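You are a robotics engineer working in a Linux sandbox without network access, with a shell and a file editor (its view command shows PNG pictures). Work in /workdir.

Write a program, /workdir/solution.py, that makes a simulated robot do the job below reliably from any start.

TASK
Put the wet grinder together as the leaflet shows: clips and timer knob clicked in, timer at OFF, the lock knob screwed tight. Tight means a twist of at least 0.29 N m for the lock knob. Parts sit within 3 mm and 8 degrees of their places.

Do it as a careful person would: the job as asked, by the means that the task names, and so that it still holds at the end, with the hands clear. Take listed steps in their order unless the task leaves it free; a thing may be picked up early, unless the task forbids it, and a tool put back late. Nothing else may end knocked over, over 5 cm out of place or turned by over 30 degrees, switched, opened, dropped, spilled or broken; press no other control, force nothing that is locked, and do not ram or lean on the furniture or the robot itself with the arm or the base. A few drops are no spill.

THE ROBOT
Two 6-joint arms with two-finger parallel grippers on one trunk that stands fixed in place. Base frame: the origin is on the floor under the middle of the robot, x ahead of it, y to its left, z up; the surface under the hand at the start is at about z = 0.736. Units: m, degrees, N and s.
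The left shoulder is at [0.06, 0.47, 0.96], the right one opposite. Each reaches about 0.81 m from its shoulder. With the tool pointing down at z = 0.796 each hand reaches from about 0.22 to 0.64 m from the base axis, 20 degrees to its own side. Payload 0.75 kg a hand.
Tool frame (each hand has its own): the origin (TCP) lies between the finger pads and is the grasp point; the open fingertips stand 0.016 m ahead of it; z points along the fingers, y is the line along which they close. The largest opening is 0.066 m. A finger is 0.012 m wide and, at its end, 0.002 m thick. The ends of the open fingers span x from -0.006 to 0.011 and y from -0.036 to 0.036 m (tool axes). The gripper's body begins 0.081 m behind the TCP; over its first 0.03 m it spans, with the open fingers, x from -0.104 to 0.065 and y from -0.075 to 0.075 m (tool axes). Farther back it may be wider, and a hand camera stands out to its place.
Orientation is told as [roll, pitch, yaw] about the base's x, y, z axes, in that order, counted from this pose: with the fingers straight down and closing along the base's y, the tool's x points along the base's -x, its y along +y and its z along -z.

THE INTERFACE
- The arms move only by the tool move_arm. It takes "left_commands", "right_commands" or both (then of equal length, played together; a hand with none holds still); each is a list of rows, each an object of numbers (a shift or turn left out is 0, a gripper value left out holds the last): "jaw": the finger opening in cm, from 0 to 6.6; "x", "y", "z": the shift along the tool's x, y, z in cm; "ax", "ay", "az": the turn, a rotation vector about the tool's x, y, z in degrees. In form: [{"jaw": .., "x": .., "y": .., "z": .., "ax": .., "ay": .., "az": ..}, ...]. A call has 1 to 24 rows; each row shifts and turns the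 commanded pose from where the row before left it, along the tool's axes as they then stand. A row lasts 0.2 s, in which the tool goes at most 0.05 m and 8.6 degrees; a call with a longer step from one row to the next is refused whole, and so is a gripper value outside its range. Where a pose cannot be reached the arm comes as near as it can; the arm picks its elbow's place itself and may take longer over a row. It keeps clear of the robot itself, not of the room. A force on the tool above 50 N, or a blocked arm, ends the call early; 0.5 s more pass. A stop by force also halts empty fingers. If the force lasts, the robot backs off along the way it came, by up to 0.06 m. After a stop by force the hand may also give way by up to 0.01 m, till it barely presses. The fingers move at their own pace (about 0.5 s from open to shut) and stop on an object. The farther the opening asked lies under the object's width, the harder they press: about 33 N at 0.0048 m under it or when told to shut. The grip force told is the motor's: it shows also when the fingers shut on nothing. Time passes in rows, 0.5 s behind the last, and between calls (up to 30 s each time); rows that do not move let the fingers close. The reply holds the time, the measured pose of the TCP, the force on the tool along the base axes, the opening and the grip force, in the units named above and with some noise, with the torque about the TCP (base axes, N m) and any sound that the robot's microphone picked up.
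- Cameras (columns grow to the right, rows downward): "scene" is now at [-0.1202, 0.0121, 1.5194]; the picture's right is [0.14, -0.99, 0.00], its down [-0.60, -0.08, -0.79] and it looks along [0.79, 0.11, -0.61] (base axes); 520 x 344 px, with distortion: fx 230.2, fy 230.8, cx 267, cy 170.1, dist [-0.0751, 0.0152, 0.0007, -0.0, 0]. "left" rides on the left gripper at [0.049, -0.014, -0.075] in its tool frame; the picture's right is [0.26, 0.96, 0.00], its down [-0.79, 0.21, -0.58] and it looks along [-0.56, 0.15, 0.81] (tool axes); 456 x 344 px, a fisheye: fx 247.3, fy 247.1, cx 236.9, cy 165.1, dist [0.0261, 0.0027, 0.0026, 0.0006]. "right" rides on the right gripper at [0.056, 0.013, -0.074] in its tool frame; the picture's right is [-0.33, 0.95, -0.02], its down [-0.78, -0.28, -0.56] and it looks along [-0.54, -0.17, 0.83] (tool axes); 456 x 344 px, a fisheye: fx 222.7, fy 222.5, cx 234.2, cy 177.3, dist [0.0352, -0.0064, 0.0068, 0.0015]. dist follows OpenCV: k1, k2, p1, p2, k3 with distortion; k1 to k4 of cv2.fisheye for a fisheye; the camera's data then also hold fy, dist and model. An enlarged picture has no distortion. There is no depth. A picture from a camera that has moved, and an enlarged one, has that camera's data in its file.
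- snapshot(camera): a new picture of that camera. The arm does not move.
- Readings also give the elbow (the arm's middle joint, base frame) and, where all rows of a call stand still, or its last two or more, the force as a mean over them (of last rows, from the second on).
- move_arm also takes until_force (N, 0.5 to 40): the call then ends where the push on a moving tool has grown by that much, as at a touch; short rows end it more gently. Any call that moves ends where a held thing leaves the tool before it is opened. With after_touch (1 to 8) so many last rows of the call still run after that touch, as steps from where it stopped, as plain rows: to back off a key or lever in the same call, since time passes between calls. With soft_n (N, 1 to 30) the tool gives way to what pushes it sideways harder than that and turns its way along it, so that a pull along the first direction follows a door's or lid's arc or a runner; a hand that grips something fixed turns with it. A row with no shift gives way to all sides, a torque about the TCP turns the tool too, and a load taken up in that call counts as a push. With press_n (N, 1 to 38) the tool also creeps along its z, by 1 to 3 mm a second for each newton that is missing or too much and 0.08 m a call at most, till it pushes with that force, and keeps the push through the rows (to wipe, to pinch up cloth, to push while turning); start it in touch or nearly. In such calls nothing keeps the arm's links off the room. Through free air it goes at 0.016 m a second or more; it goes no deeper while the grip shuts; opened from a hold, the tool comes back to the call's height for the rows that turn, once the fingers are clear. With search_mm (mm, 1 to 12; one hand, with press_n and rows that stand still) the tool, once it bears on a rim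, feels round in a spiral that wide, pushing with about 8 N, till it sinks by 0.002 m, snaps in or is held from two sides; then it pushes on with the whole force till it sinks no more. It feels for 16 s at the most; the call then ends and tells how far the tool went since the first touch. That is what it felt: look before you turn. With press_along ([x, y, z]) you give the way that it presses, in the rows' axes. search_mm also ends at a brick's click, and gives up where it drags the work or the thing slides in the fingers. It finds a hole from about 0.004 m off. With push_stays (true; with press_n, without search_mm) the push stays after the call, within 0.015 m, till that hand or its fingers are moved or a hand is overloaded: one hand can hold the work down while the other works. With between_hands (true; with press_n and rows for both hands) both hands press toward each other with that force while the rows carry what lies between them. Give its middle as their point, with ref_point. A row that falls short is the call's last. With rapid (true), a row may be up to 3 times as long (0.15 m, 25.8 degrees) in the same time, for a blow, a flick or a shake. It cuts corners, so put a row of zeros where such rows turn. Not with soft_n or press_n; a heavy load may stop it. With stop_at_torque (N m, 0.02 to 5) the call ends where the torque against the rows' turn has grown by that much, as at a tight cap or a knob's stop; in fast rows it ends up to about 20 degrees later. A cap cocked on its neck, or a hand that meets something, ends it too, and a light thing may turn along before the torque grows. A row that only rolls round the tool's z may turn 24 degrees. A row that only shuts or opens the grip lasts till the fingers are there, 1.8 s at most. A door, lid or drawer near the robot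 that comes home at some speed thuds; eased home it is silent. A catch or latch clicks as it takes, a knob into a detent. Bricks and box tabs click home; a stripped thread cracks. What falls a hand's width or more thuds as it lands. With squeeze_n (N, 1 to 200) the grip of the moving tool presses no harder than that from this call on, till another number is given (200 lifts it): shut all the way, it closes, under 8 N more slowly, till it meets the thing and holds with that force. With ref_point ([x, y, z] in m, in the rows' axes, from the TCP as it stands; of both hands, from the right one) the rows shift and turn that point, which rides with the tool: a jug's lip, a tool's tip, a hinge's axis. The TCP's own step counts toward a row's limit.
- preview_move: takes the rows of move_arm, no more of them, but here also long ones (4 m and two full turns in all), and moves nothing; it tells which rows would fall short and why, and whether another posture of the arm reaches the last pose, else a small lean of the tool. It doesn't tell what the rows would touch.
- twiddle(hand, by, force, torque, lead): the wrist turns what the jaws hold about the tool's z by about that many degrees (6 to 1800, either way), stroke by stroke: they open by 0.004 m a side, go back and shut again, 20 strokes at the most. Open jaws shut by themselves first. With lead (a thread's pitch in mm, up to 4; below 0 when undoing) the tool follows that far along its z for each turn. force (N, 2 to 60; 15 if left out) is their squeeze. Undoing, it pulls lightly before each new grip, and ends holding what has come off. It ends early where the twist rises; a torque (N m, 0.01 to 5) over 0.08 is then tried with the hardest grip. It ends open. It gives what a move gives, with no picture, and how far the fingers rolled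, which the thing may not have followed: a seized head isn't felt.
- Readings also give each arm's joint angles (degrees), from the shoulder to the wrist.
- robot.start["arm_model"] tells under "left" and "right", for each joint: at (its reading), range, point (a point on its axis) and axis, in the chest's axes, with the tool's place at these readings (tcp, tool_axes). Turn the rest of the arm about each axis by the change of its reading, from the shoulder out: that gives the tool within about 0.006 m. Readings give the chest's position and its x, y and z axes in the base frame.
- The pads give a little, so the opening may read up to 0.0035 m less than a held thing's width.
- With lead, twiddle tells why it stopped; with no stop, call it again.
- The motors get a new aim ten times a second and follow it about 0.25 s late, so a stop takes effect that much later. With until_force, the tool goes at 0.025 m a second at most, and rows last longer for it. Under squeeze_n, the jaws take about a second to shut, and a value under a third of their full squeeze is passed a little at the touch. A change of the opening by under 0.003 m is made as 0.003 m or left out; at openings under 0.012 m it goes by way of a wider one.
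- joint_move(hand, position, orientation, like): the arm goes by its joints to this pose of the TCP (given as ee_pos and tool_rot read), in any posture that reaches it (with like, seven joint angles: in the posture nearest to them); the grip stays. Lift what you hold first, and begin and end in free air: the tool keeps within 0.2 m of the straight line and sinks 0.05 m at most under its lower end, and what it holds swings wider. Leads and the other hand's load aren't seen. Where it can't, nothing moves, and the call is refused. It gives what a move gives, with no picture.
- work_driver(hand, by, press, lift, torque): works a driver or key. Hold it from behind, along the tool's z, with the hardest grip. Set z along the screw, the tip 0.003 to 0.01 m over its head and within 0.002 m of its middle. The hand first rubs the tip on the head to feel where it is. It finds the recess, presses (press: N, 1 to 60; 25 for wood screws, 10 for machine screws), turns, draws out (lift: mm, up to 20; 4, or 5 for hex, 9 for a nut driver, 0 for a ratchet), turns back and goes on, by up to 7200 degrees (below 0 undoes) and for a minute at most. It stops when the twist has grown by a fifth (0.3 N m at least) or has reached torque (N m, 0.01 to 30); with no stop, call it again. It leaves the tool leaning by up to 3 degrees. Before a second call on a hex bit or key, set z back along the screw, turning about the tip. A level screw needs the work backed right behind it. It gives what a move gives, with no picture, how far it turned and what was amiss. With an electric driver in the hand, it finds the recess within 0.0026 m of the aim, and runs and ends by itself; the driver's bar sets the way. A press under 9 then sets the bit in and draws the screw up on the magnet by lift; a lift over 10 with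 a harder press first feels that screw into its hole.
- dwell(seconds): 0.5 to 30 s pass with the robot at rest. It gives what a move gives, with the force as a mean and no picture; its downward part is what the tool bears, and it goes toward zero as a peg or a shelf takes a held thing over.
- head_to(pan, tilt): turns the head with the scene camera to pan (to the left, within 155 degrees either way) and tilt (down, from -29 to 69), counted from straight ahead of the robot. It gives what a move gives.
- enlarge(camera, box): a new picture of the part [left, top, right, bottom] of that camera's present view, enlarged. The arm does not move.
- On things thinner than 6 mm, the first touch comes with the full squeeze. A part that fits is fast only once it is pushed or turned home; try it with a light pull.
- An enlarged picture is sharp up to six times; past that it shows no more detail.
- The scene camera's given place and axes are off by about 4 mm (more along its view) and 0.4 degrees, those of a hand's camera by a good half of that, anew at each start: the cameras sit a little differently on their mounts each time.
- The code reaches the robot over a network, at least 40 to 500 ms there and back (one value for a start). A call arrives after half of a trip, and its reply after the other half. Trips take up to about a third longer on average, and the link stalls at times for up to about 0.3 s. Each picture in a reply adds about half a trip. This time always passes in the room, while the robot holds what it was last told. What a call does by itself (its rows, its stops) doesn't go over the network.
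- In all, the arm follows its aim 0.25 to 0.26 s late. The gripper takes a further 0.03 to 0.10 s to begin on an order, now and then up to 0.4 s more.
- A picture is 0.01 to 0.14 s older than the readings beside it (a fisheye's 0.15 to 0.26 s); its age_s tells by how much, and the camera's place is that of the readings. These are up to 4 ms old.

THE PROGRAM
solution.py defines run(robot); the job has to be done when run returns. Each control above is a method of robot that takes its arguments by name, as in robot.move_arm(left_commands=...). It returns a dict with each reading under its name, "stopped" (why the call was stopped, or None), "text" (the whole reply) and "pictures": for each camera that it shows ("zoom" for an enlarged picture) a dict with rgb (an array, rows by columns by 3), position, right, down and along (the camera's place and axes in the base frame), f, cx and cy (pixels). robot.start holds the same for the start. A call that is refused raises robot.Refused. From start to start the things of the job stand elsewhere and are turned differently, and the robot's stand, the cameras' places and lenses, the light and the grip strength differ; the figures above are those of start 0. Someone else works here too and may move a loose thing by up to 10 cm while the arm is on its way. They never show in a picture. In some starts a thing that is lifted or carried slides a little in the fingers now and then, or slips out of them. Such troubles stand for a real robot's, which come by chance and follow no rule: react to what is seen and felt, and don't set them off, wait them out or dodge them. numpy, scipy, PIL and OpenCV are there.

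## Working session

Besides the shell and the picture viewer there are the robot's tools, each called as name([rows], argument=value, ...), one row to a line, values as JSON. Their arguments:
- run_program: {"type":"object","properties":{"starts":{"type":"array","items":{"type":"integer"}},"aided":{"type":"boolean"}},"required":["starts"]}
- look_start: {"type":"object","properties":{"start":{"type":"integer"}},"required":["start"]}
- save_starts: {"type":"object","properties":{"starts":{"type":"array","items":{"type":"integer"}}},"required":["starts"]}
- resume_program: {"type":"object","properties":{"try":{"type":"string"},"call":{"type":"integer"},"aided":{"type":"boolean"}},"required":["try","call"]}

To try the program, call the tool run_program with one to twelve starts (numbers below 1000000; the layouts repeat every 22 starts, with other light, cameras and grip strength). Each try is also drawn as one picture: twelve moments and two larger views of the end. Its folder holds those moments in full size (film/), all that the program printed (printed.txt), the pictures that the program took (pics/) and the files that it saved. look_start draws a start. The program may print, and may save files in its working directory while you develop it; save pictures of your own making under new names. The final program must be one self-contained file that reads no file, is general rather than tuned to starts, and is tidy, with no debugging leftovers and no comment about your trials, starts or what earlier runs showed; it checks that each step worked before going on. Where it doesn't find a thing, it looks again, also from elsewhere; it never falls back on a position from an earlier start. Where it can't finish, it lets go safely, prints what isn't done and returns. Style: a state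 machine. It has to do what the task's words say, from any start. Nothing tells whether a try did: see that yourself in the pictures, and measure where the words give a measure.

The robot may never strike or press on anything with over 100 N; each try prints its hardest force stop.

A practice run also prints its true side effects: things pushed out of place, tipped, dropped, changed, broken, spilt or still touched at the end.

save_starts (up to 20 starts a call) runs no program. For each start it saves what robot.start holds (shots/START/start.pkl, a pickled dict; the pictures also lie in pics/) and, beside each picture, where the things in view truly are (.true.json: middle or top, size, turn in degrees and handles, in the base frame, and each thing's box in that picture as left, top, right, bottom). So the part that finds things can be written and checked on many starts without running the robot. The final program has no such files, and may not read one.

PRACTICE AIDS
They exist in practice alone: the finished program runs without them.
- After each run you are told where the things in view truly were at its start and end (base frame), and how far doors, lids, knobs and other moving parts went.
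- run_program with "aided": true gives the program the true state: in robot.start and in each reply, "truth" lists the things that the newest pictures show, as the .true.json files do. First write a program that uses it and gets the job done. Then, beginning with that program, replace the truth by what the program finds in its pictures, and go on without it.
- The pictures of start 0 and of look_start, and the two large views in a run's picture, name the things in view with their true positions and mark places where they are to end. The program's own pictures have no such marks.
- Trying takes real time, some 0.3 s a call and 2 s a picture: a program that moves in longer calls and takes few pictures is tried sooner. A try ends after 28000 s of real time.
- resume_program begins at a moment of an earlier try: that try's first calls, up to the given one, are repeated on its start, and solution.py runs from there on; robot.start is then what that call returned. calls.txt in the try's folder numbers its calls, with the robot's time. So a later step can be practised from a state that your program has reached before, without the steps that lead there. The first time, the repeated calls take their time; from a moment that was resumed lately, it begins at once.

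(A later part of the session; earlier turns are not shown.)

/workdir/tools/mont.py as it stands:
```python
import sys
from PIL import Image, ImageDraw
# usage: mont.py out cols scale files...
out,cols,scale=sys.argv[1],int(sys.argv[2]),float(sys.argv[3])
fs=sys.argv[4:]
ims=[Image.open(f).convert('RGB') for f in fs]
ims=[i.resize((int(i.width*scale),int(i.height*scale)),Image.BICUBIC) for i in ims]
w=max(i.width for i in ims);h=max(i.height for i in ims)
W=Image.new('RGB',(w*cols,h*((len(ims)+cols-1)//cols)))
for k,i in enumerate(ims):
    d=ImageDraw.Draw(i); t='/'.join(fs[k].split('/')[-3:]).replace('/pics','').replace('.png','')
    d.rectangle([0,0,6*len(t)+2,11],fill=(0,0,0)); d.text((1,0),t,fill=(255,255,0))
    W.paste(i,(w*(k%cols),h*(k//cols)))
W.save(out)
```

```bash
cd /workdir && cat src/10_geometry.py src/30_vision.py
```

```text
import numpy as np
import cv2
from scipy.spatial import ConvexHull
from scipy.spatial.transform import Rotation

MM = 0.001
DEG = np.pi / 180
UP = np.array([0.0, 0.0, 1.0])


# ---------------------------------------------------------------- poses

def rot_x(a):
    c, s = np.cos(a), np.sin(a)
    return np.array([[1, 0, 0], [0, c, -s], [0, s, c]])


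def rot_y(a):
    c, s = np.cos(a), np.sin(a)
    return np.array([[c, 0, s], [0, 1, 0], [-s, 0, c]])


def rot_z(a):
    c, s = np.cos(a), np.sin(a)
    return np.array([[c, -s, 0], [s, c, 0], [0, 0, 1]])


def pose(p=(0, 0, 0), R=None):
    T = np.eye(4)
    T[:3, 3] = p
    if R is not None:
        T[:3, :3] = R
    return T


def inverse(T):
    return pose(-T[:3, :3].T @ T[:3, 3], T[:3, :3].T)


def apply(T, points):
    return np.asarray(points, float) @ T[:3, :3].T + T[:3, 3]


def shifted(T, by):
    return pose(T[:3, 3] + by, T[:3, :3])


def nudged(T, twist):
    """T shifted and turned about its own origin, in its parent's axes."""
    return pose(T[:3, 3] + twist[:3], cv2.Rodrigues(np.array(twist[3:], float))[0] @ T[:3, :3])


def difference(A, B):
    """The twist that nudges B into A."""
    return np.r_[A[:3, 3] - B[:3, 3], Rotation.from_matrix(A[:3, :3] @ B[:3, :3].T).as_rotvec()]


def unit(v):
    return v / (np.linalg.norm(v, axis=-1, keepdims=True) + 1e-12)


def wrap(a, period=2 * np.pi):
    return (a + period / 2) % period - period / 2


def yaw_of(T):
    return np.arctan2(T[1, 0] - T[0, 1], T[0, 0] + T[1, 1])


def tilt_of(T):
    return np.arccos(np.clip(T[2, 2], -1, 1))


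def heading_of(v):
    return np.arctan2(v[1], v[0])


# ---------------------------------------------------------------- solids (sizes are given in mm)

class Block:
    """A convex solid, the hull of its corners."""

    def __init__(self, corners, drawn=True):
        self.corners = np.array(corners, float) * MM
        self.drawn = drawn
        self.hull = ConvexHull(self.corners)
        self.planes = np.unique(self.hull.equations.round(7), axis=0)

    def distance(self, points):
        return (points @ self.planes[:, :3].T + self.planes[:, 3]).max(-1)

    def hides(self, points, eye):
        start = points @ self.planes[:, :3].T + self.planes[:, 3]
        rise = self.planes[:, :3] @ eye + self.planes[:, 3] - start
        t = -start / np.where(np.abs(rise) < 1e-12, 1e-12, rise)
        return np.where(rise < 0, t, 0).max(1) < np.where(rise >= 0, t, 1).min(1)

    def edges(self):
        """Rows of point, direction and the normals of the two faces that meet there."""
        rows = []
        for i, face in enumerate(self.hull.simplices):
            for k, j in enumerate(self.hull.neighbors[i]):
                n1, n2 = self.hull.equations[[i, j], :3]
                if j > i and n1 @ n2 < 0.9995:
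                    a, b = self.corners[np.delete(face, k)]
                    n = max(1, round(np.linalg.norm(b - a) / Shape.SPACING))
                    rows += [np.r_[a + (b - a) * (m + 0.5) / n, unit(b - a), n1, n2] for m in range(n)]
        return np.array(rows)

    def limbs(self, eye):
        return np.zeros((0, 9))

    def surface(self, step):
        points = []
        for a, b, c in self.corners[self.hull.simplices]:
            n = int(max(np.linalg.norm(e) for e in (b - a, c - a, c - b)) / step) + 1
            points += [a + (b - a) * i / n + (c - a) * j / n for i in range(n + 1) for j in range(n + 1 - i)]
        return np.array(points)


class Round:
    """A cylinder or cone about the z axis of its frame, with or without a bore."""

    def __init__(self, z0, z1, r0, r1=None, bore=0.0, at=(0, 0, 0), axes=None, drawn=True):
        self.z0, self.z1, self.r0, self.bore = z0 * MM, z1 * MM, r0 * MM, bore * MM
        self.r1 = self.r0 if r1 is None else r1 * MM
        self.slope = (self.r1 - self.r0) / (self.z1 - self.z0)
        self.frame = pose(np.array(at) * MM, axes)
        self.local = inverse(self.frame)
        self.drawn = drawn
        r = max(self.r0, self.r1)
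        self.corners = apply(self.frame, [(x, y, z) for x in (-r, r) for y in (-r, r) for z in (self.z0, self.z1)])

    def radius(self, z):
        return self.r0 + self.slope * (z - self.z0)

    def distance(self, points):
        x, y, z = np.moveaxis(apply(self.local, points), -1, 0)
        r = np.hypot(x, y)
        d = np.maximum((r - self.radius(z)) / np.hypot(1, self.slope), np.maximum(self.z0 - z, z - self.z1))
        return np.maximum(d, self.bore - r) if self.bore else d

    def hides(self, points, eye):
        p = apply(self.local, points)
        d = apply(self.local, eye) - p
        dz = np.where(np.abs(d[:, 2]) < 1e-9, 1e-9, d[:, 2])
        ta, tb = (self.z0 - p[:, 2]) / dz, (self.z1 - p[:, 2]) / dz
        lo, hi = np.maximum(np.minimum(ta, tb), 0), np.minimum(np.maximum(ta, tb), 1)
        grow = self.slope * dz
        curve = (d[:, :2] ** 2).sum(1) - grow ** 2
        nearest = (self.radius(p[:, 2]) * grow - (p[:, :2] * d[:, :2]).sum(1)) / np.maximum(curve, 1e-12)
        t = np.stack([lo, hi, np.clip(nearest, lo, np.maximum(lo, hi))])
        r = np.hypot(p[:, 0] + t * d[:, 0], p[:, 1] + t * d[:, 1])
        return (lo < hi) & (r < self.radius(p[:, 2] + t * dz)).any(0) & (r.max(0) > self.bore)

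    def placed(self, points, *directions):
        R = self.frame[:3, :3]
        return np.hstack([apply(self.frame, points)] + [np.broadcast_to(d, points.shape) @ R.T for d in directions])

    @staticmethod
    def spokes(r, step):
        a = np.linspace(0, 2 * np.pi, max(6, int(2 * np.pi * r / step)), endpoint=False)
        return np.c_[np.cos(a), np.sin(a), 0 * a]

    def edges(self):
        rows = []
        for z, r, face in ((self.z0, self.r0, -UP), (self.z1, self.r1, UP)):
            out = self.spokes(r, Shape.SPACING)
            rows.append(self.placed(out * r + z * UP, np.cross(UP, out), unit(out - self.slope * UP), face))
            if self.bore:
                out = self.spokes(self.bore, Shape.SPACING)
                rows.append(self.placed(out * self.bore + z * UP, np.cross(UP, out), -out, face))
        return np.vstack(rows)

    def limbs(self, eye):
        """Rows of point, direction and normal along the two lines where the sight grazes the mantle."""
        e = apply(self.local, eye)
        c = self.radius(e[2]) / (np.hypot(e[0], e[1]) + 1e-9)
        if abs(c) > 0.97:
            return np.zeros((0, 9))
        n = max(1, round((self.z1 - self.z0) / Shape.SPACING))
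        z = (self.z0 + (self.z1 - self.z0) * (np.arange(n) + 0.5) / n)[:, None]
        rows = []
        for side in (-1, 1):
            out = rot_z(heading_of(e) + side * np.arccos(c))[:, 0]
            rows.append(self.placed(out * self.radius(z) + z * UP, unit(UP + self.slope * out), out))
        return np.vstack(rows)

    def surface(self, step):
        rings = [(self.radius(z), z) for z in np.linspace(self.z0, self.z1, int((self.z1 - self.z0) / step) + 2)]
        for z, r in ((self.z0, self.r0), (self.z1, self.r1)):
            rings += [(q, z) for q in np.arange(self.bore, r, step)]
        return apply(self.frame, np.vstack([self.spokes(r, step) * r + z * UP for r, z in rings]))


class Shape:
    """A union of solids with the edges that a camera can see on it."""
    SPACING = 0.8 * MM

    def __init__(self, solids, period=2 * np.pi):
        self.solids = solids
        self.period = period  # the turn about z after which it looks the same; 0 if it is round
        corners = np.vstack([s.corners for s in solids])
        self.middle = (corners.min(0) + corners.max(0)) / 2
        self.reach = np.linalg.norm(corners - self.middle, axis=1).max()
        self.top = corners[:, 2].max()
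        self.lines = self.outer_edges()
        self.clouds = {}

    def outer_edges(self):
        rows = np.vstack([np.zeros((0, 12))] + [s.edges() for s in self.solids if s.drawn])
        a = (np.arange(24) + 0.5) * np.pi / 12
        u, v = rows[:, None, 6:9], np.cross(rows[:, 3:6], rows[:, 6:9])[:, None]
        around = rows[:, None, :3] + 0.1 * MM * (u * np.cos(a)[:, None] + v * np.sin(a)[:, None])
        inside = np.stack([s.distance(around) < 0 for s in self.solids])
        alone = inside.any(2).sum(0) <= 1
        return rows[alone | (inside.any(0).mean(1) < 0.45)]

    def distance(self, points):
        return np.min([s.distance(points) for s in self.solids], axis=0)

    def hides(self, points, eye):
        hidden = np.zeros(len(points), bool)
        near = np.linalg.norm(np.cross(unit(points - eye), self.middle - eye), axis=1) < self.reach
        if near.any():
            hidden[near] = np.any([s.hides(points[near], eye) for s in self.solids], axis=0)
        return hidden

    def outline(self, eye, every):
        """Points, directions and slightly lifted points of the edges that face the eye."""
        p, n1, n2 = self.lines[:, :3], self.lines[:, 6:9], self.lines[:, 9:]
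        f1, f2 = ((eye - p) * n1).sum(1) > 0, ((eye - p) * n2).sum(1) > 0
        shown = (f1 != f2) | (f1 & ((n1 * n2).sum(1) < 0.6))
        rows = np.vstack([np.c_[self.lines[shown, :6], unit(n1 + n2)[shown]]]
                         + [s.limbs(eye) for s in self.solids if s.drawn])[::every]
        lifted = rows[:, :3] + 0.1 * MM * rows[:, 6:]
        free = ~self.hides(lifted, eye)
        return rows[free, :3], rows[free, 3:6], lifted[free]

    def cloud(self, step):
        if step not in self.clouds:
            points = np.vstack([s.surface(step) for s in self.solids])
            points = points[self.distance(points) > -0.2 * MM]
            self.clouds[step] = points[np.unique((points / (0.6 * step)).round(), axis=0, return_index=True)[1]]
        return self.clouds[step]


def box(x0, x1, y0, y1, z0, z1, **how):
    return Block([(x, y, z) for x in (x0, x1) for y in (y0, y1) for z in (z0, z1)], **how)


def loft(*levels, **how):
    """The hull of level rectangles, each given as z, x0, x1, y0, y1."""
    return Block([(x, y, z) for z, x0, x1, y0, y1 in levels for x in (x0, x1) for y in (y0, y1)], **how)


def cushion(x0, x1, half_y, radius, levels, **how):
    """A box with round corners; each level is a height and an inset."""
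    corners = []
    for z, inset in levels:
        for k, (x, y) in enumerate([(x1 - radius, half_y - radius), (x0 + radius, half_y - radius),
                                    (x0 + radius, radius - half_y), (x1 - radius, radius - half_y)]):
            for a in (k + np.linspace(0, 1, 9)) * np.pi / 2:
                corners.append((x + (radius - inset) * np.cos(a), y + (radius - inset) * np.sin(a), z))
    return Block(corners, **how)


# ---------------------------------------------------------------- things, pictures and the fitting of edges

class Frame:
    """A pose in its parent frame, or in the world if it has none."""

    def __init__(self, T=None, parent=None):
        self.T = np.eye(4) if T is None else T
        self.parent = parent

    @property
    def world(self):
        return self.T if self.parent is None else self.parent.world @ self.T

    @property
    def at(self):
        return self.world[:3, 3]

    def chain(self):
        return [self] + (self.parent.chain() if self.parent else [])

    def hang_on(self, parent, world=None):
        world = self.world if world is None else world
        self.parent = parent
        self.T = world if parent is None else inverse(parent.world) @ world


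class Body(Frame):
    def __init__(self, name, shape, T=None, parent=None, scale=1.0):
        super().__init__(T, parent)
        self.name, self.shape, self.scale = name, shape, scale

    def point(self, local):
        return apply(self.world, np.asarray(local) * self.scale)

    def local(self, points):
        return apply(inverse(self.world), points) / self.scale

    @property
    def middle(self):
        return self.point(self.shape.middle)

    def distance(self, points):
        return self.shape.distance(self.local(points)) * self.scale

    def hides(self, points, eye):
        return self.shape.hides(self.local(points), self.local(eye))


def camera_pose(picture):
    u, _, vt = np.linalg.svd(np.array([picture["right"], picture["down"], picture["along"]]).T)
    return pose(picture["position"], u @ vt)


class View:
    """A picture with its lens and the frame of its camera."""

    def __init__(self, picture, camera, screens=()):
        self.camera = camera
        self.screens = list(screens)  # bodies that stand in the way in this picture only
        self.rgb = np.asarray(picture["rgb"], np.float32)
        self.size = np.array(self.rgb.shape[1::-1])
        self.focus = np.array([picture["f"], picture.get("fy", picture["f"])])
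        self.centre = np.array([picture["cx"], picture["cy"]]) - 0.5
        self.lens, self.dist = picture.get("model"), picture.get("dist")
        tone = np.log(cv2.GaussianBlur(self.rgb, (0, 0), 0.8) + 25)
        self.tone = tone + 0.7 * (tone - tone.mean(2, keepdims=True))
        self.fields = {}

    def pixels(self, seen):
        """Picture positions of points that are given in the camera's axes."""
        if self.lens == "fisheye":
            r = np.linalg.norm(seen[..., :2], axis=-1, keepdims=True) + 1e-12
            a = np.minimum(np.arctan2(r, seen[..., 2:]), 1.5)
            flat = seen[..., :2] / r * a * (1 + sum(k * a ** (2 * i + 2) for i, k in enumerate(self.dist)))
        else:
            flat = seen[..., :2] / np.maximum(seen[..., 2:], 1e-3)
            if self.lens:
                k1, k2, p1, p2, k3 = self.dist
                x, y = flat[..., 0], flat[..., 1]
                rr = x * x + y * y
                gain = 1 + rr * (k1 + rr * (k2 + rr * k3))
                flat = np.stack([x * gain + 2 * p1 * x * y + p2 * (rr + 2 * x * x),
                                 y * gain + 2 * p2 * x * y + p1 * (rr + 2 * y * y)], -1)
        return flat * self.focus + self.centre

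    def project(self, points):
        return self.pixels(apply(inverse(self.camera.world), points))

    def shows(self, uv, margin=3):
        inside = ((uv > margin) & (uv < self.size - 1 - margin)).all(-1)
        if self.lens == "fisheye":
            inside &= np.linalg.norm((uv - self.centre) / self.focus, axis=-1) < 1.02
        return inside

    def pixel_size(self, point):
        return np.linalg.norm(point - self.camera.at) / self.focus[0]

    @staticmethod
    def sample(image, uv):
        uv = np.asarray(uv, np.float32)
        grid = uv.reshape(len(uv), -1, 2)
        values = cv2.remap(image, grid, None, cv2.INTER_LINEAR, borderMode=cv2.BORDER_REPLICATE)
        return values.reshape(uv.shape[:-1] + image.shape[2:])

    def field(self, blur):
        """Edge directions as doubled angles, with a length near 1 on clear edges."""
        if blur not in self.fields:
            gx, gy = (cv2.Scharr(self.tone, -1, *d) / 32 for d in ((1, 0), (0, 1)))
            xx, yy, xy = (gx * gx).sum(2), (gy * gy).sum(2), (gx * gy).sum(2)
            field = np.dstack([xx - yy, 2 * xy]) / (xx + yy + 0.04 ** 2)[..., None]
            self.fields[blur] = cv2.GaussianBlur(field, (0, 0), blur) if blur else field
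        return self.fields[blur]

    def outline(self, body, others=(), gap=3.0):
        """The body's visible edge points (own axes), their picture positions and their normals there."""
        eye = self.camera.at
        every = max(1, round(gap * self.pixel_size(body.middle) / Shape.SPACING))
        points, along, lifted = body.shape.outline(body.local(eye), every)
        uv = self.project(body.point(points))
        keep = self.shows(uv)
        lifted = body.point(lifted)
        for other in list(others) + self.screens:
            if other is not body and keep.any():
                keep[keep] = ~other.hides(lifted[keep], eye)
        points, along, uv = points[keep], along[keep], uv[keep]
        run = unit(self.project(body.point(points + 0.1 * MM * along)) - uv)
        return points, uv, run[:, ::-1] * [1, -1]

    def agreement(self, uv, normals, blur=0):
        return (self.sample(self.field(blur), uv) * doubled(normals)).sum(-1)

    def score(self, body, others=()):
        """How well the body's edges show in this picture (about 0 to 1), and on how many points."""
        _, uv, normals = self.outline(body, others)
        return (float(self.agreement(uv, normals).mean()), len(uv)) if len(uv) > 5 else (0.0, 0)

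    def best_shift(self, uv, normals, span, blur):
        """The shift in pixels at which an outline fits best, and its score there."""
        corner = np.floor(uv.min(0)).astype(int)
        cell = np.round(uv - corner).astype(int)
        w, h = cell.max(0) + 1
        stamp = np.zeros((h, w, 2), np.float32)
        np.add.at(stamp, (cell[:, 1], cell[:, 0]), doubled(normals) / (len(uv) + 10))
        move = np.float32([[1, 0, span - corner[0]], [0, 1, span - corner[1]]])
        area = cv2.warpAffine(self.field(blur), move, (w + 2 * span, h + 2 * span), flags=cv2.INTER_NEAREST)
        _, score, _, spot = cv2.minMaxLoc(cv2.matchTemplate(area, stamp, cv2.TM_CCORR))
        return np.array(spot) - span, score

    def crossings(self, uv, normals, span):
        """Offsets and weights of the three clearest edges along each normal."""
        steps = np.arange(-span - 1.5, span + 1.6, 0.5)
        line = uv[:, None] + steps[:, None] * normals[:, None]
        side = (normals[:, ::-1] * [1, -1])[:, None]
        tone = sum(self.sample(self.tone, line + k * side) for k in (-1.3, 0, 1.3)) / 3
        slope = np.linalg.norm(tone[:, 2:] - tone[:, :-2], axis=2)
        a, b, c = slope[:, :-2], slope[:, 1:-1], slope[:, 2:]
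        offset = steps[2:-2] + 0.25 * (a - c) / np.minimum(a - 2 * b + c, -1e-9)
        aligned = self.agreement(line[:, 2:-2], normals[:, None])
        weight = np.where((b >= a) & (b > c) & (aligned > 0.1), aligned * b / (b + 0.05), 0)
        best = np.argsort(-weight, axis=1)[:, :3]
        return np.take_along_axis(offset, best, 1), np.take_along_axis(weight, best, 1)


def doubled(normals):
    x, y = normals[..., 0], normals[..., 1]
    return np.stack([x * x - y * y, 2 * x * y], -1)


def spread(shift, turn):
    """Standard deviations of a pose from mm and degrees, each one number or three."""
    return np.r_[np.broadcast_to(shift, 3) * MM, np.broadcast_to(turn, 3) * DEG]


class Fit:
    """Moves frames until the edges of bodies lie on the edges in pictures.

    pairs lists (view, body); free maps each movable frame to the uncertainty of its present pose.
    """

    def __init__(self, pairs, free, others=(), scaled=(), scale_spread=1e-6):
        self.pairs, self.others, self.scaled = pairs, others, list(scaled)
        self.frames = list(free)
        self.expected = [frame.T for frame in self.frames]
        self.growth = 0.0
        self.prior = np.diag(1 / np.concatenate([free[f] for f in self.frames] + [[scale_spread]]) ** 2)
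        self.information = self.prior

    def match(self, span):
        matches = []
        for view, body in self.pairs:
            points, uv, normals = view.outline(body, self.others)
            if len(points) > 3:
                reach = float(np.clip(span / view.pixel_size(body.middle), 1.5, 30))
                offsets, weights = view.crossings(uv, normals, np.ceil(reach))
                matches.append((view, body, points, uv, normals, offsets, weights, reach))
        return matches

    def residuals(self, match):
        view, body, points, uv, normals, offsets, weights, reach = match
        gaps = offsets - ((view.project(body.point(points)) - uv) * normals).sum(1)[:, None]
        trust = weights / (1 + (gaps / (0.6 * reach)) ** 2) ** 2
        pick = np.arange(len(points)), trust.argmax(1)
        return gaps[pick], trust[pick]

    def jacobian(self, view, body, points, normals):
        world = body.point(points)
        uv = view.project(world)
        pull = np.stack([((view.project(world + 1e-5 * e) - uv) * normals).sum(1) for e in np.eye(3)], 1) / 1e-5
        J = np.zeros((len(points), len(self.prior)))
        for k, frame in enumerate(self.frames):
            sign = (frame in body.chain()) - (frame in view.camera.chain())
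            if sign:
                axes = frame.parent.world[:3, :3] if frame.parent else np.eye(3)
                J[:, 6 * k:6 * k + 6] = sign * np.c_[pull @ axes, np.cross(world - frame.at, pull) @ axes]
        if body in self.scaled:
            J[:, -1] = (pull * (world - body.at)).sum(1)
        return J

    def step(self, matches):
        state = np.concatenate([difference(f.T, T) for f, T in zip(self.frames, self.expected)] + [[self.growth]])
        A, b = self.prior.copy(), -self.prior @ state
        for match in matches:
            view, body, points, _, normals = match[:5]
            gaps, trust = self.residuals(match)
            noise = np.hypot(0.5, 0.25 * MM / view.pixel_size(body.middle))
            trust = trust / noise ** 2 / (1 + trust.sum() / 60)
            J = self.jacobian(view, body, points, normals)
            A += J.T @ (J * trust[:, None])
            b += J.T @ (gaps * trust)
        change = np.linalg.solve(A, b)
        for k, frame in enumerate(self.frames):
            frame.T = nudged(frame.T, change[6 * k:6 * k + 6])
        self.growth += change[-1]
        for body in self.scaled:
            body.scale *= np.exp(change[-1])
        self.information = A

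    def run(self, *spans):
        """Each span is how far (mm) edges are looked for in one round."""
        for span in spans:
            matches = self.match(span * MM)
            for _ in range(4):
                self.step(matches)
        return self

    def covariance(self, frame):
        k = 6 * self.frames.index(frame)
        return np.linalg.inv(self.information)[k:k + 6, k:k + 6]
```

```bash
cd /workdir && cat dev/pre.py dev/util.py dev/par.py dev/kin.py dev/e8.py; cat dev/par.json
```

```text
for f in ['src/10_geometry.py','src/30_vision.py','dev/util.py','dev/par.py']: exec(compile(open('/workdir/'+f).read(),f,'exec'))
import pickle,glob,json,sys,os
np.set_printoptions(suppress=True,linewidth=200,precision=3)
def load(run): 
    x=pickle.load(open(f'/workdir/runs/{run}/log.pkl','rb')); return x[0] if isinstance(x,tuple) else x
def pic(r): return list(r['pictures'].values())[0]
def mkview(r): return View(pic(r),Frame(camera_pose(pic(r))))
def draw(view,bodies,others=None,k=2,crop=None,size=None,label=None):
    im=cv2.cvtColor(view.rgb.astype(np.uint8),cv2.COLOR_RGB2BGR);o=np.zeros(2)
    U=[view.outline(b,bodies if others is None else others,gap=2) for b in bodies]
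    if crop is not None:
        uv=np.vstack([u[1] for u in U]+[np.zeros((0,2))])
        if len(uv)==0: uv=np.array([[0,0],view.size])
        c=(uv.min(0)+uv.max(0))/2;h=(uv.max(0)-uv.min(0)).max()/2+crop
        o=c-h;k=size/(2*h);dims=(size,size)
    else: dims=(int(im.shape[1]*k),int(im.shape[0]*k))
    im=cv2.warpAffine(im,np.float32([[k,0,-o[0]*k],[0,k,-o[1]*k]]),dims,flags=cv2.INTER_CUBIC)
    for _,uv,n in U:
        if len(uv)==0: continue
        a=view.agreement(uv,n)
        for p,s in zip((uv-o)*k,a): cv2.circle(im,(int(p[0]*8),int(p[1]*8)),7,(0,255,0) if s>.3 else (255,0,255),-1,cv2.LINE_AA,3)
    if label: cv2.putText(im,label,(2,12),0,.45,(0,0,0),3);cv2.putText(im,label,(2,12),0,.45,(0,255,255))
    return im
def sheet(ims,c,out='/tmp/a.png'):
    h=max(i.shape[0] for i in ims);w=max(i.shape[1] for i in ims)
    W=np.zeros((h*((len(ims)+c-1)//c),w*c,3),np.uint8)
    for k,i in enumerate(ims): W[h*(k//c):h*(k//c)+i.shape[0],w*(k%c):w*(k%c)+i.shape[1]]=i
    cv2.imwrite(out,W)
def onplane(view,uv,z):
    d=np.c_[(np.array(uv,float).reshape(-1,2)-view.centre)/view.focus,np.ones(len(np.array(uv).reshape(-1,2)))]@view.camera.world[:3,:3].T
    e=view.camera.at;return e+d*((z-e[2])/d[:,2:])
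PAR=dict(
 base=dict(x0=-161,x1=111,hy=120,rad=45,top=82,red=59,fil=4,foot=6,inred=0,rs=6,sh=200,ch=2,rt=3.8,tip=216,sx=-122,sy=-63,dr=7.5,dh=1,pr=3,ph=12),
 coupling=dict(r=26,h=11.6,b=6.7),collar=dict(r=11.5,h=9.5,b=6.7),washer=dict(r=16.3,h=8.6,b=6.7),sleeve=dict(r=10.5,h=19.5,b=6.7),
 drum=dict(r=93.5,ri=90.5,lip=94.5,lh=3,h=88,fl=12,tr=11,th=42,b=6.7),
 cover=dict(r=96,z0=6,z1=9,nr=28,nb=25,h=25,lr=89),
 stone=dict(r=27.8,l=22.5,c=2.5,ar=4,al=30.2),
 wiper=dict(o=7.5,oy=9,i=4,iy=5.5,h=42,bl=42.5,bt=1.8,bh=35,fw=8,fl=23.6,fh=3),
 clip=dict(t=4.8,l=12.5,h0=12,h=23,tt=4,tw=4.7,tz=3,te=3.3),
 lock=dict(r=19.3,z0=12,z1=24,h=28,hr=11,tr=14),
 timer=dict(r=16.5,z1=11,h=24,fw=4.5,f0=-16.5,f1=18.5,m0=5,m1=16,mw=1.5),
 cradle=dict(L=75.5,W=36.4,bar=5,bh=6,fo=6,sl=5,sz=14,fz=30,fh=36,f0=20,f1=14,f2=7,i0=13.8,i1=19.8,ih=45,ifz=38,if0=20,if1=13.5,if2=7,pz=40,pw=13,hr=12,h=63,b=6.7,tw=10,ty=55.5,py=45,ps=5,pt=3.5,ph=32,pc=3,pe=1.2,th=6),
)
def build(name,P=None):
    d=type('d',(),P or PAR[name])
    if name=='base':
        s=(d.sx,d.sy,0);f=d.fil
        return Shape([cushion(d.x0,d.x1,d.hy,d.rad,[(d.red,0),(d.top-f,0),(d.top-.5*f,.134*f),(d.top-.134*f,.5*f),(d.top,f)]),
          cushion(d.x0,d.x1,d.hy,d.rad,[(d.foot,.4),(d.red,.4)],drawn=False),
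          Round(d.top,d.sh,d.rs),Round(d.sh,d.sh+d.ch,d.rs,d.rt),Round(d.sh+d.ch,d.tip-1.2,d.rt),Round(d.tip-1.2,d.tip,d.rt,d.rt-1),
          Round(d.top,d.top+d.dh,d.dr,at=s),Round(d.top+d.dh,d.top+d.ph-1,d.pr,at=s),Round(d.top+d.ph-1,d.top+d.ph,d.pr,d.pr-1,at=s)])
    if name in('coupling','collar','washer','sleeve'): return Shape([Round(0,d.h,d.r,bore=d.b)],0)
    if name=='drum': return Shape([Round(0,d.fl,d.r,bore=d.b),Round(d.fl,d.h-d.lh,d.r,bore=d.ri),Round(d.h-d.lh,d.h,d.lip,bore=d.ri),Round(d.fl,d.th,d.tr,bore=d.b)],0)
    if name=='cover': return Shape([Round(0,d.z0,d.lr,bore=d.lr-3,drawn=False),Round(d.z0,d.z1,d.r,bore=d.nb),Round(d.z1,d.h,d.nr,bore=d.nb)],0)
    if name=='stone':
        A=rot_y(np.pi/2)
        return Shape([Round(-d.l+d.c,d.l-d.c,d.r,axes=A),Round(-d.l,-d.l+d.c,d.r-d.c,d.r,axes=A),Round(d.l-d.c,d.l,d.r,d.r-d.c,axes=A),Round(-d.al,d.al,d.ar,axes=A)],np.pi)
    if name=='wiper': return Shape([box(-d.o,-d.i,-d.oy,d.oy,0,d.h),box(d.i,d.o,-d.oy,d.oy,0,d.h),box(-d.i,d.i,-d.oy,-d.iy,0,d.h),box(-d.i,d.i,d.iy,d.oy,0,d.h),box(d.o,d.bl,-d.bt,d.bt,0,d.bh),box(d.o,d.fl,-d.fw,d.fw,0,d.fh)])
    if name=='clip': return Shape([box(-d.t,d.t,-d.l,d.l,d.h0,d.h),loft((0,-d.tt,d.tt,-d.te,d.te),(d.tz,-d.tt,d.tt,-d.tw,d.tw),(d.h0,-d.tt,d.tt,-d.tw,d.tw))],np.pi)
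    if name=='lock': return Shape([Round(0,d.z0,d.hr),Round(d.z0,d.z1,d.r),Round(d.z1,d.h,d.r,d.tr)],0)
    if name=='timer': return Shape([Round(0,d.z1,d.r),box(d.f0,d.f1,-d.fw,d.fw,d.z1,d.h-.2),box(d.m0,d.m1,-d.mw,d.mw,d.h-.2,d.h)])
    if name=='cradle':
        S=[box(-d.i0,d.i0,-d.pw,d.pw,d.pz,d.ih),Round(d.ih,d.h,d.hr,bore=d.b)]
        for s in(-1,1):
            S+=[box(-d.L,d.L,s*(d.W-d.bar),s*d.W,0,d.bh),box(-d.tw,d.tw,s*d.W,s*d.ty,0,d.th)]
            a,b=d.ps,d.ps-d.pe;y=s*d.py;c,e=d.pt,d.pt-d.pe
            S+=[loft((d.th,-a,a,y-c,y+c),(d.ph-d.pc,-a,a,y-c,y+c),(d.ph,-b,b,y-e,y+e))]
            for x0,x1,h,fz,f0,f1,f2 in[(s*(d.L-d.fo),s*d.L,d.fh,d.fz,d.f0,d.f1,d.f2),(s*d.i0,s*d.i1,d.ih,d.ifz,d.if0,d.if1,d.if2)]:
                S+=[box(x0,x1,-d.W+d.bar,d.W-d.bar,0,d.bh),box(x0,x1,-d.sl,d.sl,d.bh,d.sz)]
                for t in(-1,1): S+=[Block([(x,t*y,z) for x in(x0,x1) for y,z in[(d.sl,d.bh),(d.sl,fz),(f2,h),(f1,h),(f0,d.bh)]])]
        return Shape(S,np.pi)
NAMES={'grinder motor base':'base','drive coupling':'coupling','grinder drum':'drum','seal collar':'collar','roller cradle':'cradle','roller stone':'stone','batter wiper':'wiper','thrust washer':'washer','drum cover':'cover','axle clip':'clip','lock knob':'lock','timer knob':'timer','pressure sleeve':'sleeve'}
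if os.path.exists('/workdir/dev/par.json'):
    for k,v in json.load(open('/workdir/dev/par.json')).items(): PAR[k].update({a:b for a,b in v.items() if a in PAR[k]})
def from_truth(truth,views,shapes):
    s=[sum(t['size'])/.728 for t in truth if 'base' in t['name']][0];B=[]
    for t in truth:
        if t['name'] not in NAMES: continue
        n=NAMES[t['name']];b=Body(n,shapes[n],scale=s);best=None
        for k in range(4 if b.shape.period else 1):
            R=rot_z(t['yaw']*DEG+k*np.pi/2)@(rot_y(np.pi/2) if t['tilt']>60 else np.eye(3))
            b.T=pose(np.array(t['centre'])-R@b.shape.middle*s,R);sc=0
            for v in views:
                _,uv,nn=v.outline(b)
                if len(uv)>10: sc+=v.best_shift(uv,nn,int(.016/v.pixel_size(b.at)),1.5)[1]
            if best is None or sc>best[0]: best=(sc,b.T)
        b.T=best[1];B.append(b)
    return B
FP=dict(tz=16,tp=5.5,tm=-5.5,ti=0,to=2,bp=28,bm=-27,bi=3,bo=22,bpo=28,bmo=-27,bip=3)
def finger(s,P=None):
    d=type('d',(),P or FP)
    return Shape([Block([(x,s*y,z) for x,y,z in[(d.tp,d.ti,d.tz),(d.tm,d.ti,d.tz),(d.tp,d.to,d.tz),(d.tm,d.to,d.tz),(d.bp,d.bip,-45),(d.bm,d.bi,-45),(d.bpo,d.bo,-45),(d.bmo,d.bo,-45)]])])
def rpy2R(rpy): return Rotation.from_euler('xyz',rpy,degrees=True).as_matrix()@np.diag([-1.,1,-1])
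def readpose(r,side): return pose(r[side+'_ee_pos'],rpy2R(r[side+'_tool_rot']))
def fingers(hand,w,P=None): return [Body('finger',finger(s,P),pose((0,s*w/2,0)),hand) for s in(-1,1)]
import pickle, time
import numpy as np, cv2
from scipy.spatial.transform import Rotation as Rot
R0=np.diag([-1.,1,-1])
def rpy2R(rpy): return Rot.from_euler('xyz',rpy,degrees=True).as_matrix()@R0
def R2rpy(R): return Rot.from_matrix(R@R0.T).as_euler('xyz',degrees=True)
def Rz(a): c,s=np.cos(a),np.sin(a); return np.array([[c,-s,0],[s,c,0],[0,0,1.]])
def Ry(a): c,s=np.cos(a),np.sin(a); return np.array([[c,0,s],[0,1.,0],[-s,0,c]])
def Rx(a): c,s=np.cos(a),np.sin(a); return np.array([[1.,0,0],[0,c,-s],[0,s,c]])
SH={'left':np.array([.06,.47,.96]),'right':np.array([.06,-.47,.96])}
UP=np.array([.05955,0,.3]);LU=np.linalg.norm(UP);BE=np.arctan2(UP[0],UP[2]);LF=.3;LH=.1997
rad=np.radians;deg=np.degrees
def qread(r,side):
    q=rad(np.array(r[side+'_joint angles'])[[0,1,3,4,5,6]])
    return q*np.array([-1,1,1,-1,1,-1]) if side=='left' else q
def fk(side,q,jac=False):
    R1=Rz(q[0]);R2=R1@Ry(q[1]);e=SH[side]+R2@UP;R3=R2@Ry(q[2]);w=e+R3[:,2]*LF
    R4=R3@Rz(q[3]);R5=R4@Ry(q[4]);R=R5@Rz(q[5]);p=w+R[:,2]*LH
    if not jac: return p,R
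    ax=np.array([R1[:,2],R1[:,1],R1[:,1],R3[:,2],R4[:,1],R[:,2]]);pt=np.array([SH[side],SH[side],e,w,w,w])
    return p,R,np.vstack([np.cross(ax,p-pt).T,ax.T])
def ik(side,p,R):
    w=p-R[:,2]*LH-SH[side];d=np.linalg.norm(w)
    c=(d*d-LU*LU-LF*LF)/(2*LU*LF)
    if abs(c)>1: return None
    b=np.arccos(c);q1=np.arctan2(w[1],w[0])
    q2=np.arctan2(np.hypot(w[0],w[1]),w[2])-np.arctan2(LF*np.sin(b),LU+LF*c)-BE;q3=b+BE
    M=(Rz(q1)@Ry(q2+q3)).T@R
    q5=np.arccos(np.clip(M[2,2],-1,1));q4=np.arctan2(M[1,2],M[0,2]);q6=np.arctan2(M[2,1],-M[2,0])
    return np.array([q1,q2,q3,q4,q5,q6])
def okq(q): return q is not None and q[2]>rad(24) and rad(-100)<q[1]<rad(69) and rad(8)<q[4]<rad(124) and abs(q[3])<rad(170) and abs(q[5])<rad(173)
def tool(head,tilt,spin=0): return Rz(rad(head))@Ry(rad(180-tilt))@Rz(rad(spin))
LOG=[];MOV=[]
class A:
    def __init__(s,robot,side):
        s.robot=robot;s.side=side; s.take(robot.start); s.cp=s.p+np.array([.002,0,.002]); s.cR=rpy2R([0,0,0]); s.verbose=True
        c=robot.start['pictures'][side]; s.camp=s.R.T@(c['position']-s.p); s.camR=s.R.T@np.array([c['right'],c['down'],c['along']]).T; s.c=c
    def take(s,r):
        s.r=r; s.p=np.array(r[s.side+'_ee_pos']); s.R=rpy2R(r[s.side+'_tool_rot']); s.q=qread(r,s.side)
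    def row(s,p,R,jaw=None):
        t=s.cR.T@(p-s.cp)*100;a=deg(Rot.from_matrix(s.cR.T@R).as_rotvec())
        row=dict(x=t[0],y=t[1],z=t[2],ax=a[0],ay=a[1],az=a[2])
        if jaw is not None: row['jaw']=jaw
        s.cp=p;s.cR=R
        return {k:float(v) for k,v in row.items()}
    def rows(s,p,R,step=0.04,ang=8,jaw=None):
        p=np.array(p,float);p0,Rs=s.cp,s.cR
        rv=Rot.from_matrix(Rs.T@R).as_rotvec()
        n=max(1,int(np.ceil(max(np.linalg.norm(p-p0)/step,np.degrees(np.linalg.norm(rv))/ang))))
        return [s.row(p0+(p-p0)*i/n,Rs@Rot.from_rotvec(rv*i/n).as_matrix(),jaw) for i in range(1,n+1)]
    def jrows(s,p,R,jaw=None):
        q0=ik(s.side,s.cp,s.cR);q1=ik(s.side,np.array(p,float),R)
        for n in range(1,200):
            P=[fk(s.side,q0+(q1-q0)*i/n) for i in range(n+1)]
            if all(np.linalg.norm(a[0]-b[0])<.04 and Rot.from_matrix(a[1].T@b[1]).magnitude()<rad(8) for a,b in zip(P,P[1:])): break
        return [s.row(*x,jaw) for x in P[1:]]
    def send(s,rows,**kw):
        for i in range(0,len(rows),24):
            r=s.robot.move_arm(**{s.side+'_commands':rows[i:i+24]},**kw); s.take(r)
            if r['stopped']: print('STOP',r['stopped']); break
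        MOV.append(dict(side=s.side,cp=s.cp,cR=s.cR,r={k:v for k,v in r.items() if k!='truth'}))
        return r
    def go(s,p,R,step=0.04,jaw=None,joint=False,**kw):
        if not okq(ik(s.side,np.array(p,float),R)): print('UNREACHABLE',s.side,p); return None
        r=s.send(s.jrows(p,R,jaw) if joint else s.rows(p,R,step=step,jaw=jaw),**kw)
        if s.verbose: s.show()
        return r
    def view(s,target,dist,R,half=.05,tag='',full=True):
        p=np.array(target)-R@(s.camp+s.camR[:,2]*dist)
        if s.go(p,R,joint=True) is None: return
        s.take(s.robot.dwell(seconds=.5))
        if full: snap(s.robot,s.side,tag=tag,arm=s)
        h=s.c['f']*np.arctan(half/dist)
        snap(s.robot,s.side,[s.c['cx']-h,s.c['cy']-h,s.c['cx']+h,s.c['cy']+h],tag=tag,arm=s)
    def show(s):
        r=s.r
        print(s.side[0],'t',r['time_s'],s.cp.round(3),'err',((s.p-s.cp)*1000).round(1),deg(Rot.from_matrix(s.R@s.cR.T).as_rotvec()).round(1),'F',r[s.side+'_contact_force'],'M',r[s.side+'_moment'],'w',r[s.side+'_gripper_width'],r[s.side+'_grip_force'])
def snap(robot,cam,box=None,tag='',arm=None):
    r=robot.snapshot(camera=cam) if box is None else robot.enlarge(camera=cam,box=[float(b) for b in box])
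    r=dict(r); r['cam']=cam; r['tag']=tag; r['box']=box; r['nmov']=len(MOV)
    if arm: r['read']={k:v for k,v in arm.r.items() if k not in('truth','pictures')}
    LOG.append(r); return r
def save():
    pickle.dump((LOG,MOV),open('log.pkl','wb'))
def sproj(c,P):
    R=np.array([c['right'],c['down'],c['along']]);x=(np.array(P)-c['position'])@R.T;u=x[...,:2]/x[...,2:]
    r2=(u**2).sum(-1,keepdims=True);k=c['dist'];return u*(1+k[0]*r2+k[1]*r2**2)*[c['f'],c['fy']]+[c['cx'],c['cy']],x[...,2]
def run(robot):
    L=A(robot,'left');R=A(robot,'right');L.verbose=R.verbose=False
    park={'left':[0.25,0.47,1.08],'right':[0.25,-0.44,1.08]}
    for a in(L,R): a.go(park[a.side],tool(0,0),joint=True)
    robot.head_to(pan=0,tilt=47)
    r=snap(robot,'scene',tag='scene');c=r['pictures']['scene'];T={t['name']:np.array(t['centre']) for t in r['truth']}
    def z(P,half,tag):
        u,d=sproj(c,P);h=half/d*c['f'];snap(robot,'scene',[u[0]-h,u[1]-h*.66,u[0]+h,u[1]+h*.66],tag=tag)
    z(T['grinder motor base']-[0,0,.02],.24,'base')
    z(T['roller cradle']+[-.05,-.04,0],.18,'far')
    z((T['drive coupling']+T['lock knob'])/2+[.04,0,0],.18,'near')
    z((T['grinder drum']+T['drum cover'])/2,.3,'left')
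    rng=np.random.default_rng(1)
    for a,n in((R,30),(L,14)):
        s=1 if a is L else -1;k=0
        while k<n:
            p=np.array([rng.uniform(.33,.62),s*rng.uniform(0,.36),rng.uniform(.86,1.03)])
            h=deg(np.arctan2(*(p-SH[a.side])[1::-1]));O=tool(h+rng.uniform(-50,50),rng.uniform(0,35),rng.uniform(-70,70))
            near=np.linalg.norm((p-T['grinder motor base'])[:2])
            if not okq(ik(a.side,p,O)) or (near<.2 and p[2]<.99) or (a is L and p[2]<.9): continue
            cp=p+O@a.camp;al=O@a.camR[:,2]
            cand=[(np.dot(al,v-cp)/np.linalg.norm(v-cp),nm) for nm,v in T.items() if 'board' not in nm]
            if max(cand)[0]<.97: continue
            up=np.array([a.cp[0],a.cp[1],0])*.85+SH[a.side]*.15;up[2]=1.03
            a.go(up,a.cR,joint=True)
            up=p*.88+SH[a.side]*.12;up[2]=1.03
            a.go(up,O,joint=True)
            q=ik(a.side,p,O)+rad(rng.uniform(-1,1,6)*[2,1,1,3,3,4])
            a.go(*fk(a.side,q),joint=True)
            a.go(p,O);a.take(robot.dwell(seconds=.5));snap(robot,a.side,tag='cal',arm=a)
            if a is R and p[2]<.95: snap(robot,a.side,[a.c['cx']-95,a.c['cy']-95,a.c['cx']+95,a.c['cy']+95],tag='zoom',arm=a)
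            k+=1
        up=a.cp*.85+SH[a.side]*.15;up[2]=1.03;a.go(up,a.cR,joint=True)
        a.go(park[a.side],tool(0,0),joint=True)
        for jaw in(4,2,0.5,6.6):
            a.send([{'jaw':jaw}]);a.take(robot.dwell(seconds=.5));snap(robot,a.side,tag='jaw',arm=a)
    save()
{"base": {"x0": -161.0, "x1": 111.0, "hy": 118.91, "rad": 41.66, "top": 81.77, "red": 59.08, "fil": 6.56, "foot": 6.0, "inred": 0.0, "rs": 5.83, "sh": 200.34, "ch": 2.26, "rt": 3.52, "tip": 216.0, "sx": -124.84, "sy": -63.22, "dr": 7.45, "dh": 4.44, "pr": 2.71, "ph": 13.17}, "coupling": {"r": 26.0, "h": 10.22, "b": 6.06}, "collar": {"r": 11.5, "h": 8.12, "b": 5.9}, "washer": {"r": 16.3, "h": 7.67, "b": 6.63}, "sleeve": {"r": 10.5, "h": 20.01, "b": 6.65}, "drum": {"r": 92.94, "ri": 90.71, "lip": 95.2, "lh": 0.09, "h": 88.0, "fl": 12.0, "tr": 11.48, "th": 40.69, "b": 6.22}, "cover": {"r": 96.0, "z0": 9.71, "z1": 9.79, "nr": 27.11, "nb": 23.46, "h": 25.0, "lr": 89.0}, "stone": {"r": 27.8, "l": 22.5, "c": 2.5, "ar": 4, "al": 30.2}, "wiper": {"o": 7.5, "oy": 9, "i": 4, "iy": 5.5, "h": 42, "bl": 42.5, "bt": 1.8, "bh": 35, "fw": 8, "fl": 23.6, "fh": 3}, "clip": {"t": 4.8, "l": 12.5, "h0": 12, "h": 23, "tt": 4, "tw": 4.7, "tz": 3, "te": 3.3}, "lock": {"r": 19.37, "z0": 11.86, "z1": 23.65, "h": 28.0, "hr": 12.27, "tr": 13.76}, "timer": {"r": 16.51, "z1": 10.66, "h": 24.0, "fw": 4.82, "f0": -15.63, "f1": 17.24, "m0": 2.98, "m1": 15.87, "mw": 1.52}, "cradle": {"L": 75.5, "W": 36.4, "bar": 5, "bh": 6, "fo": 6, "sl": 5, "sz": 14, "fz": 30, "fh": 36, "f0": 20, "f1": 14, "f2": 7, "i0": 13.8, "i1": 19.8, "ih": 45, "ifz": 38, "if0": 20, "if1": 13.5, "if2": 7, "pz": 40, "pw": 13, "hr": 12, "h": 63, "b": 6.7, "tw": 10, "ty": 55.5, "py": 45, "ps": 5, "pt": 3.5, "ph": 32, "pc": 3, "pe": 1.2, "th": 6}}
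```

```bash
cd /workdir && ls runs runs/011* shots shots/0 shots/0/pics pics start0/pics | head -150
```

```text
pics:

runs:
002_start0
003_start0
004_start0
005_start0
006_start0
007_start0
008_start0
009_start1
010_start11
010_start7
010_start9
011_start6

runs/011_start6:
calls.txt
film
film.png
log.pkl
pics
printed.txt
solution.py

shots:
0
1
10
11
2
3
4
5
6
7
8
9

shots/0:
pics
start.pkl

shots/0/pics:
000_left.json
000_left.png
000_left.true.json
000_right.json
000_right.png
000_right.true.json
000_scene.json
000_scene.png
000_scene.true.json

start0/pics:
000_left.json
000_left.png
000_right.json
000_right.png
000_scene.json
000_scene.png
```

View /workdir/start0/pics/000_scene.png

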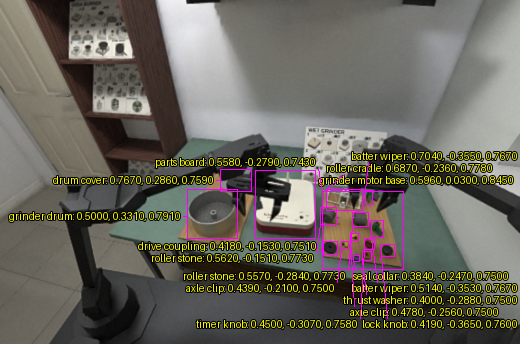

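```bash
cd /workdir && for r in 002_start0 003_start0 004_start0 005_start0; do echo $r; ls runs/$r/pics | tr '\n' ' '; echo; done; cat shots/0/pics/000_scene.true.json | head -60
```

```text
002_start0
000_left.json 000_left.png 000_right.json 000_right.png 000_scene.json 000_scene.png 
003_start0
000_left.json 000_left.png 000_right.json 000_right.png 000_scene.json 000_scene.png 003_scene.json 003_scene.png 004_zoom.json 004_zoom.png 005_zoom.json 005_zoom.png 006_zoom.json 006_zoom.png 007_zoom.json 007_zoom.png 008_zoom.json 008_zoom.png 009_zoom.json 009_zoom.png 010_zoom.json 010_zoom.png 011_zoom.json 011_zoom.png 
004_start0
000_left.json 000_left.png 000_right.json 000_right.png 000_scene.json 000_scene.png 003_left.json 003_left.png 006_left.json 006_left.png 007_zoom.json 007_zoom.png 009_left.json 009_left.png 010_zoom.json 010_zoom.png 014_right.json 014_right.png 015_zoom.json 015_zoom.png 016_zoom.json 016_zoom.png 017_zoom.json 017_zoom.png 018_zoom.json 018_zoom.png 023_right.json 023_right.png 024_zoom.json 024_zoom.png 029_right.json 029_right.png 030_zoom.json 030_zoom.png 035_right.json 035_right.png 036_zoom.json 036_zoom.png 040_right.json 040_right.png 041_zoom.json 041_zoom.png 046_right.json 046_right.png 047_zoom.json 047_zoom.png 052_right.json 052_right.png 053_zoom.json 053_zoom.png 058_right.json 058_right.png 059_zoom.json 059_zoom.png 063_right.json 063_right.png 064_zoom.json 064_zoom.png 069_right.json 069_right.png 070_zoom.json 070_zoom.png 075_right.json 075_right.png 076_zoom.json 076_zoom.png 081_right.json 081_right.png 082_zoom.json 082_zoom.png 085_right.json 085_right.png 086_zoom.json 086_zoom.png 090_right.json 090_right.png 091_zoom.json 091_zoom.png 
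005_start0
000_left.json 000_left.png 000_right.json 000_right.png 000_scene.json 000_scene.png 009_zoom.json 009_zoom.png 015_zoom.json 015_zoom.png 021_zoom.json 021_zoom.png 027_zoom.json 027_zoom.png 033_zoom.json 033_zoom.png 037_scene.json 037_scene.png 040_right.json 040_right.png 041_zoom.json 041_zoom.png 045_right.json 045_right.png 046_zoom.json 046_zoom.png 050_right.json 050_right.png 051_zoom.json 051_zoom.png 056_right.json 056_right.png 057_zoom.json 057_zoom.png 063_right.json 063_right.png 064_zoom.json 064_zoom.png 067_right.json 067_right.png 068_zoom.json 068_zoom.png 072_right.json 072_right.png 073_zoom.json 073_zoom.png 078_right.json 078_right.png 079_zoom.json 079_zoom.png 083_right.json 083_right.png 084_zoom.json 084_zoom.png 089_right.json 089_right.png 090_zoom.json 090_zoom.png 095_right.json 095_right.png 096_zoom.json 096_zoom.png 100_right.json 100_right.png 101_zoom.json 101_zoom.png 104_right.json 104_right.png 105_zoom.json 105_zoom.png 109_right.json 109_right.png 110_zoom.json 110_zoom.png 114_right.json 114_right.png 115_zoom.json 115_zoom.png 119_right.json 119_right.png 120_zoom.json 120_zoom.png 124_right.json 124_right.png 125_zoom.json 125_zoom.png 128_right.json 128_right.png 129_zoom.json 129_zoom.png 133_right.json 133_right.png 134_zoom.json 134_zoom.png 
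{"time_s": 0.0, "things": [{"name": "grinder motor base", "centre": [0.596, 0.03, 0.845], "size": [0.242, 0.275, 0.218], "yaw": -89.0, "tilt": 0, "foot_top_z": [0.736, 0.954], "box": [255, 170, 315, 238]}, {"name": "drive coupling", "centre": [0.418, -0.153, 0.751], "size": [0.052, 0.05, 0.012], "yaw": 49.0, "tilt": 0, "foot_top_z": [0.746, 0.757], "box": [323, 241, 337, 254]}, {"name": "grinder drum", "centre": [0.5, 0.331, 0.791], "size": [0.191, 0.191, 0.089], "yaw": 11.0, "tilt": 0, "foot_top_z": [0.746, 0.835], "box": [187, 189, 237, 238]}, {"name": "seal collar", "centre": [0.384, -0.247, 0.75], "size": [0.023, 0.022, 0.01], "yaw": -4.0, "tilt": 0, "foot_top_z": [0.746, 0.755], "box": [353, 255, 359, 261]}, {"name": "roller cradle", "centre": [0.687, -0.236, 0.778], "size": [0.153, 0.112, 0.064], "yaw": 76.0, "tilt": 0, "foot_top_z": [0.746, 0.81], "box": [326, 189, 362, 210]}, {"name": "roller stone", "centre": [0.562, -0.151, 0.773], "size": [0.061, 0.056, 0.056], "yaw": 152.0, "tilt": 11, "foot_top_z": [0.74, 0.806], "box": [320, 207, 336, 224]}, {"name": "batter wiper", "centre": [0.704, -0.355, 0.767], "size": [0.02, 0.051, 0.043], "yaw": 80.0, "tilt": 0, "foot_top_z": [0.746, 0.788], "box": [365, 190, 372, 204]}, {"name": "roller stone", "centre": [0.557, -0.284, 0.773], "size": [0.061, 0.056, 0.056], "yaw": 85.0, "tilt": 10, "foot_top_z": [0.741, 0.806], "box": [352, 212, 368, 226]}, {"name": "batter wiper", "centre": [0.514, -0.353, 0.767], "size": [0.02, 0.051, 0.043], "yaw": 113.0, "tilt": 0, "foot_top_z": [0.746, 0.788], "box": [371, 220, 383, 237]}, {"name": "thrust washer", "centre": [0.4, -0.288, 0.75], "size": [0.033, 0.031, 0.009], "yaw": -83.0, "tilt": 0, "foot_top_z": [0.746, 0.754], "box": [362, 251, 371, 260]}, {"name": "drum cover", "centre": [0.767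, 0.286, 0.759], "size": [0.194, 0.194, 0.025], "yaw": -15.0, "tilt": 0, "foot_top_z": [0.746, 0.771], "box": [220, 169, 251, 191]}, {"name": "axle clip", "centre": [0.439, -0.21, 0.75], "size": [0.01, 0.025, 0.023], "yaw": 93.0, "tilt": 90, "foot_top_z": [0.746, 0.755], "box": [341, 241, 348, 248]}, {"name": "axle clip", "centre": [0.478, -0.256, 0.75], "size": [0.01, 0.025, 0.023], "yaw": -153.0, "tilt": 90, "foot_top_z": [0.746, 0.755], "box": [350, 233, 358, 240]}, {"name": "lock knob", "centre": [0.419, -0.365, 0.76], "size": [0.041, 0.041, 0.028], "yaw": -104.0, "tilt": 0, "foot_top_z": [0.746, 0.774], "box": [381, 244, 394, 256]}, {"name": "timer knob", "centre": [0.45, -0.307, 0.758], "size": [0.035, 0.033, 0.024], "yaw": 152.0, "tilt": 0, "foot_top_z": [0.746, 0.77], "box": [364, 238, 374, 249]}, {"name": "parts board", "centre": [0.558, -0.279, 0.743], "size": [0.286, 0.367, 0.013], "yaw": -93.0, "tilt": 0, "foot_top_z": [0.736, 0.749], "box": [322, 191, 403, 269]}]}
```

```bash
cd /workdir && python tools/mont.py /tmp/a.png 3 1 runs/003_start0/pics/00[4-9]_zoom.png runs/003_start0/pics/01*_zoom.png; python tools/mont.py /tmp/b.png 4 0.9 runs/005_start0/pics/{009,015,021,027,033,041,046,051,057,064,068,073,079,084,090,096}_zoom.png
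```

```text
(no output)
```

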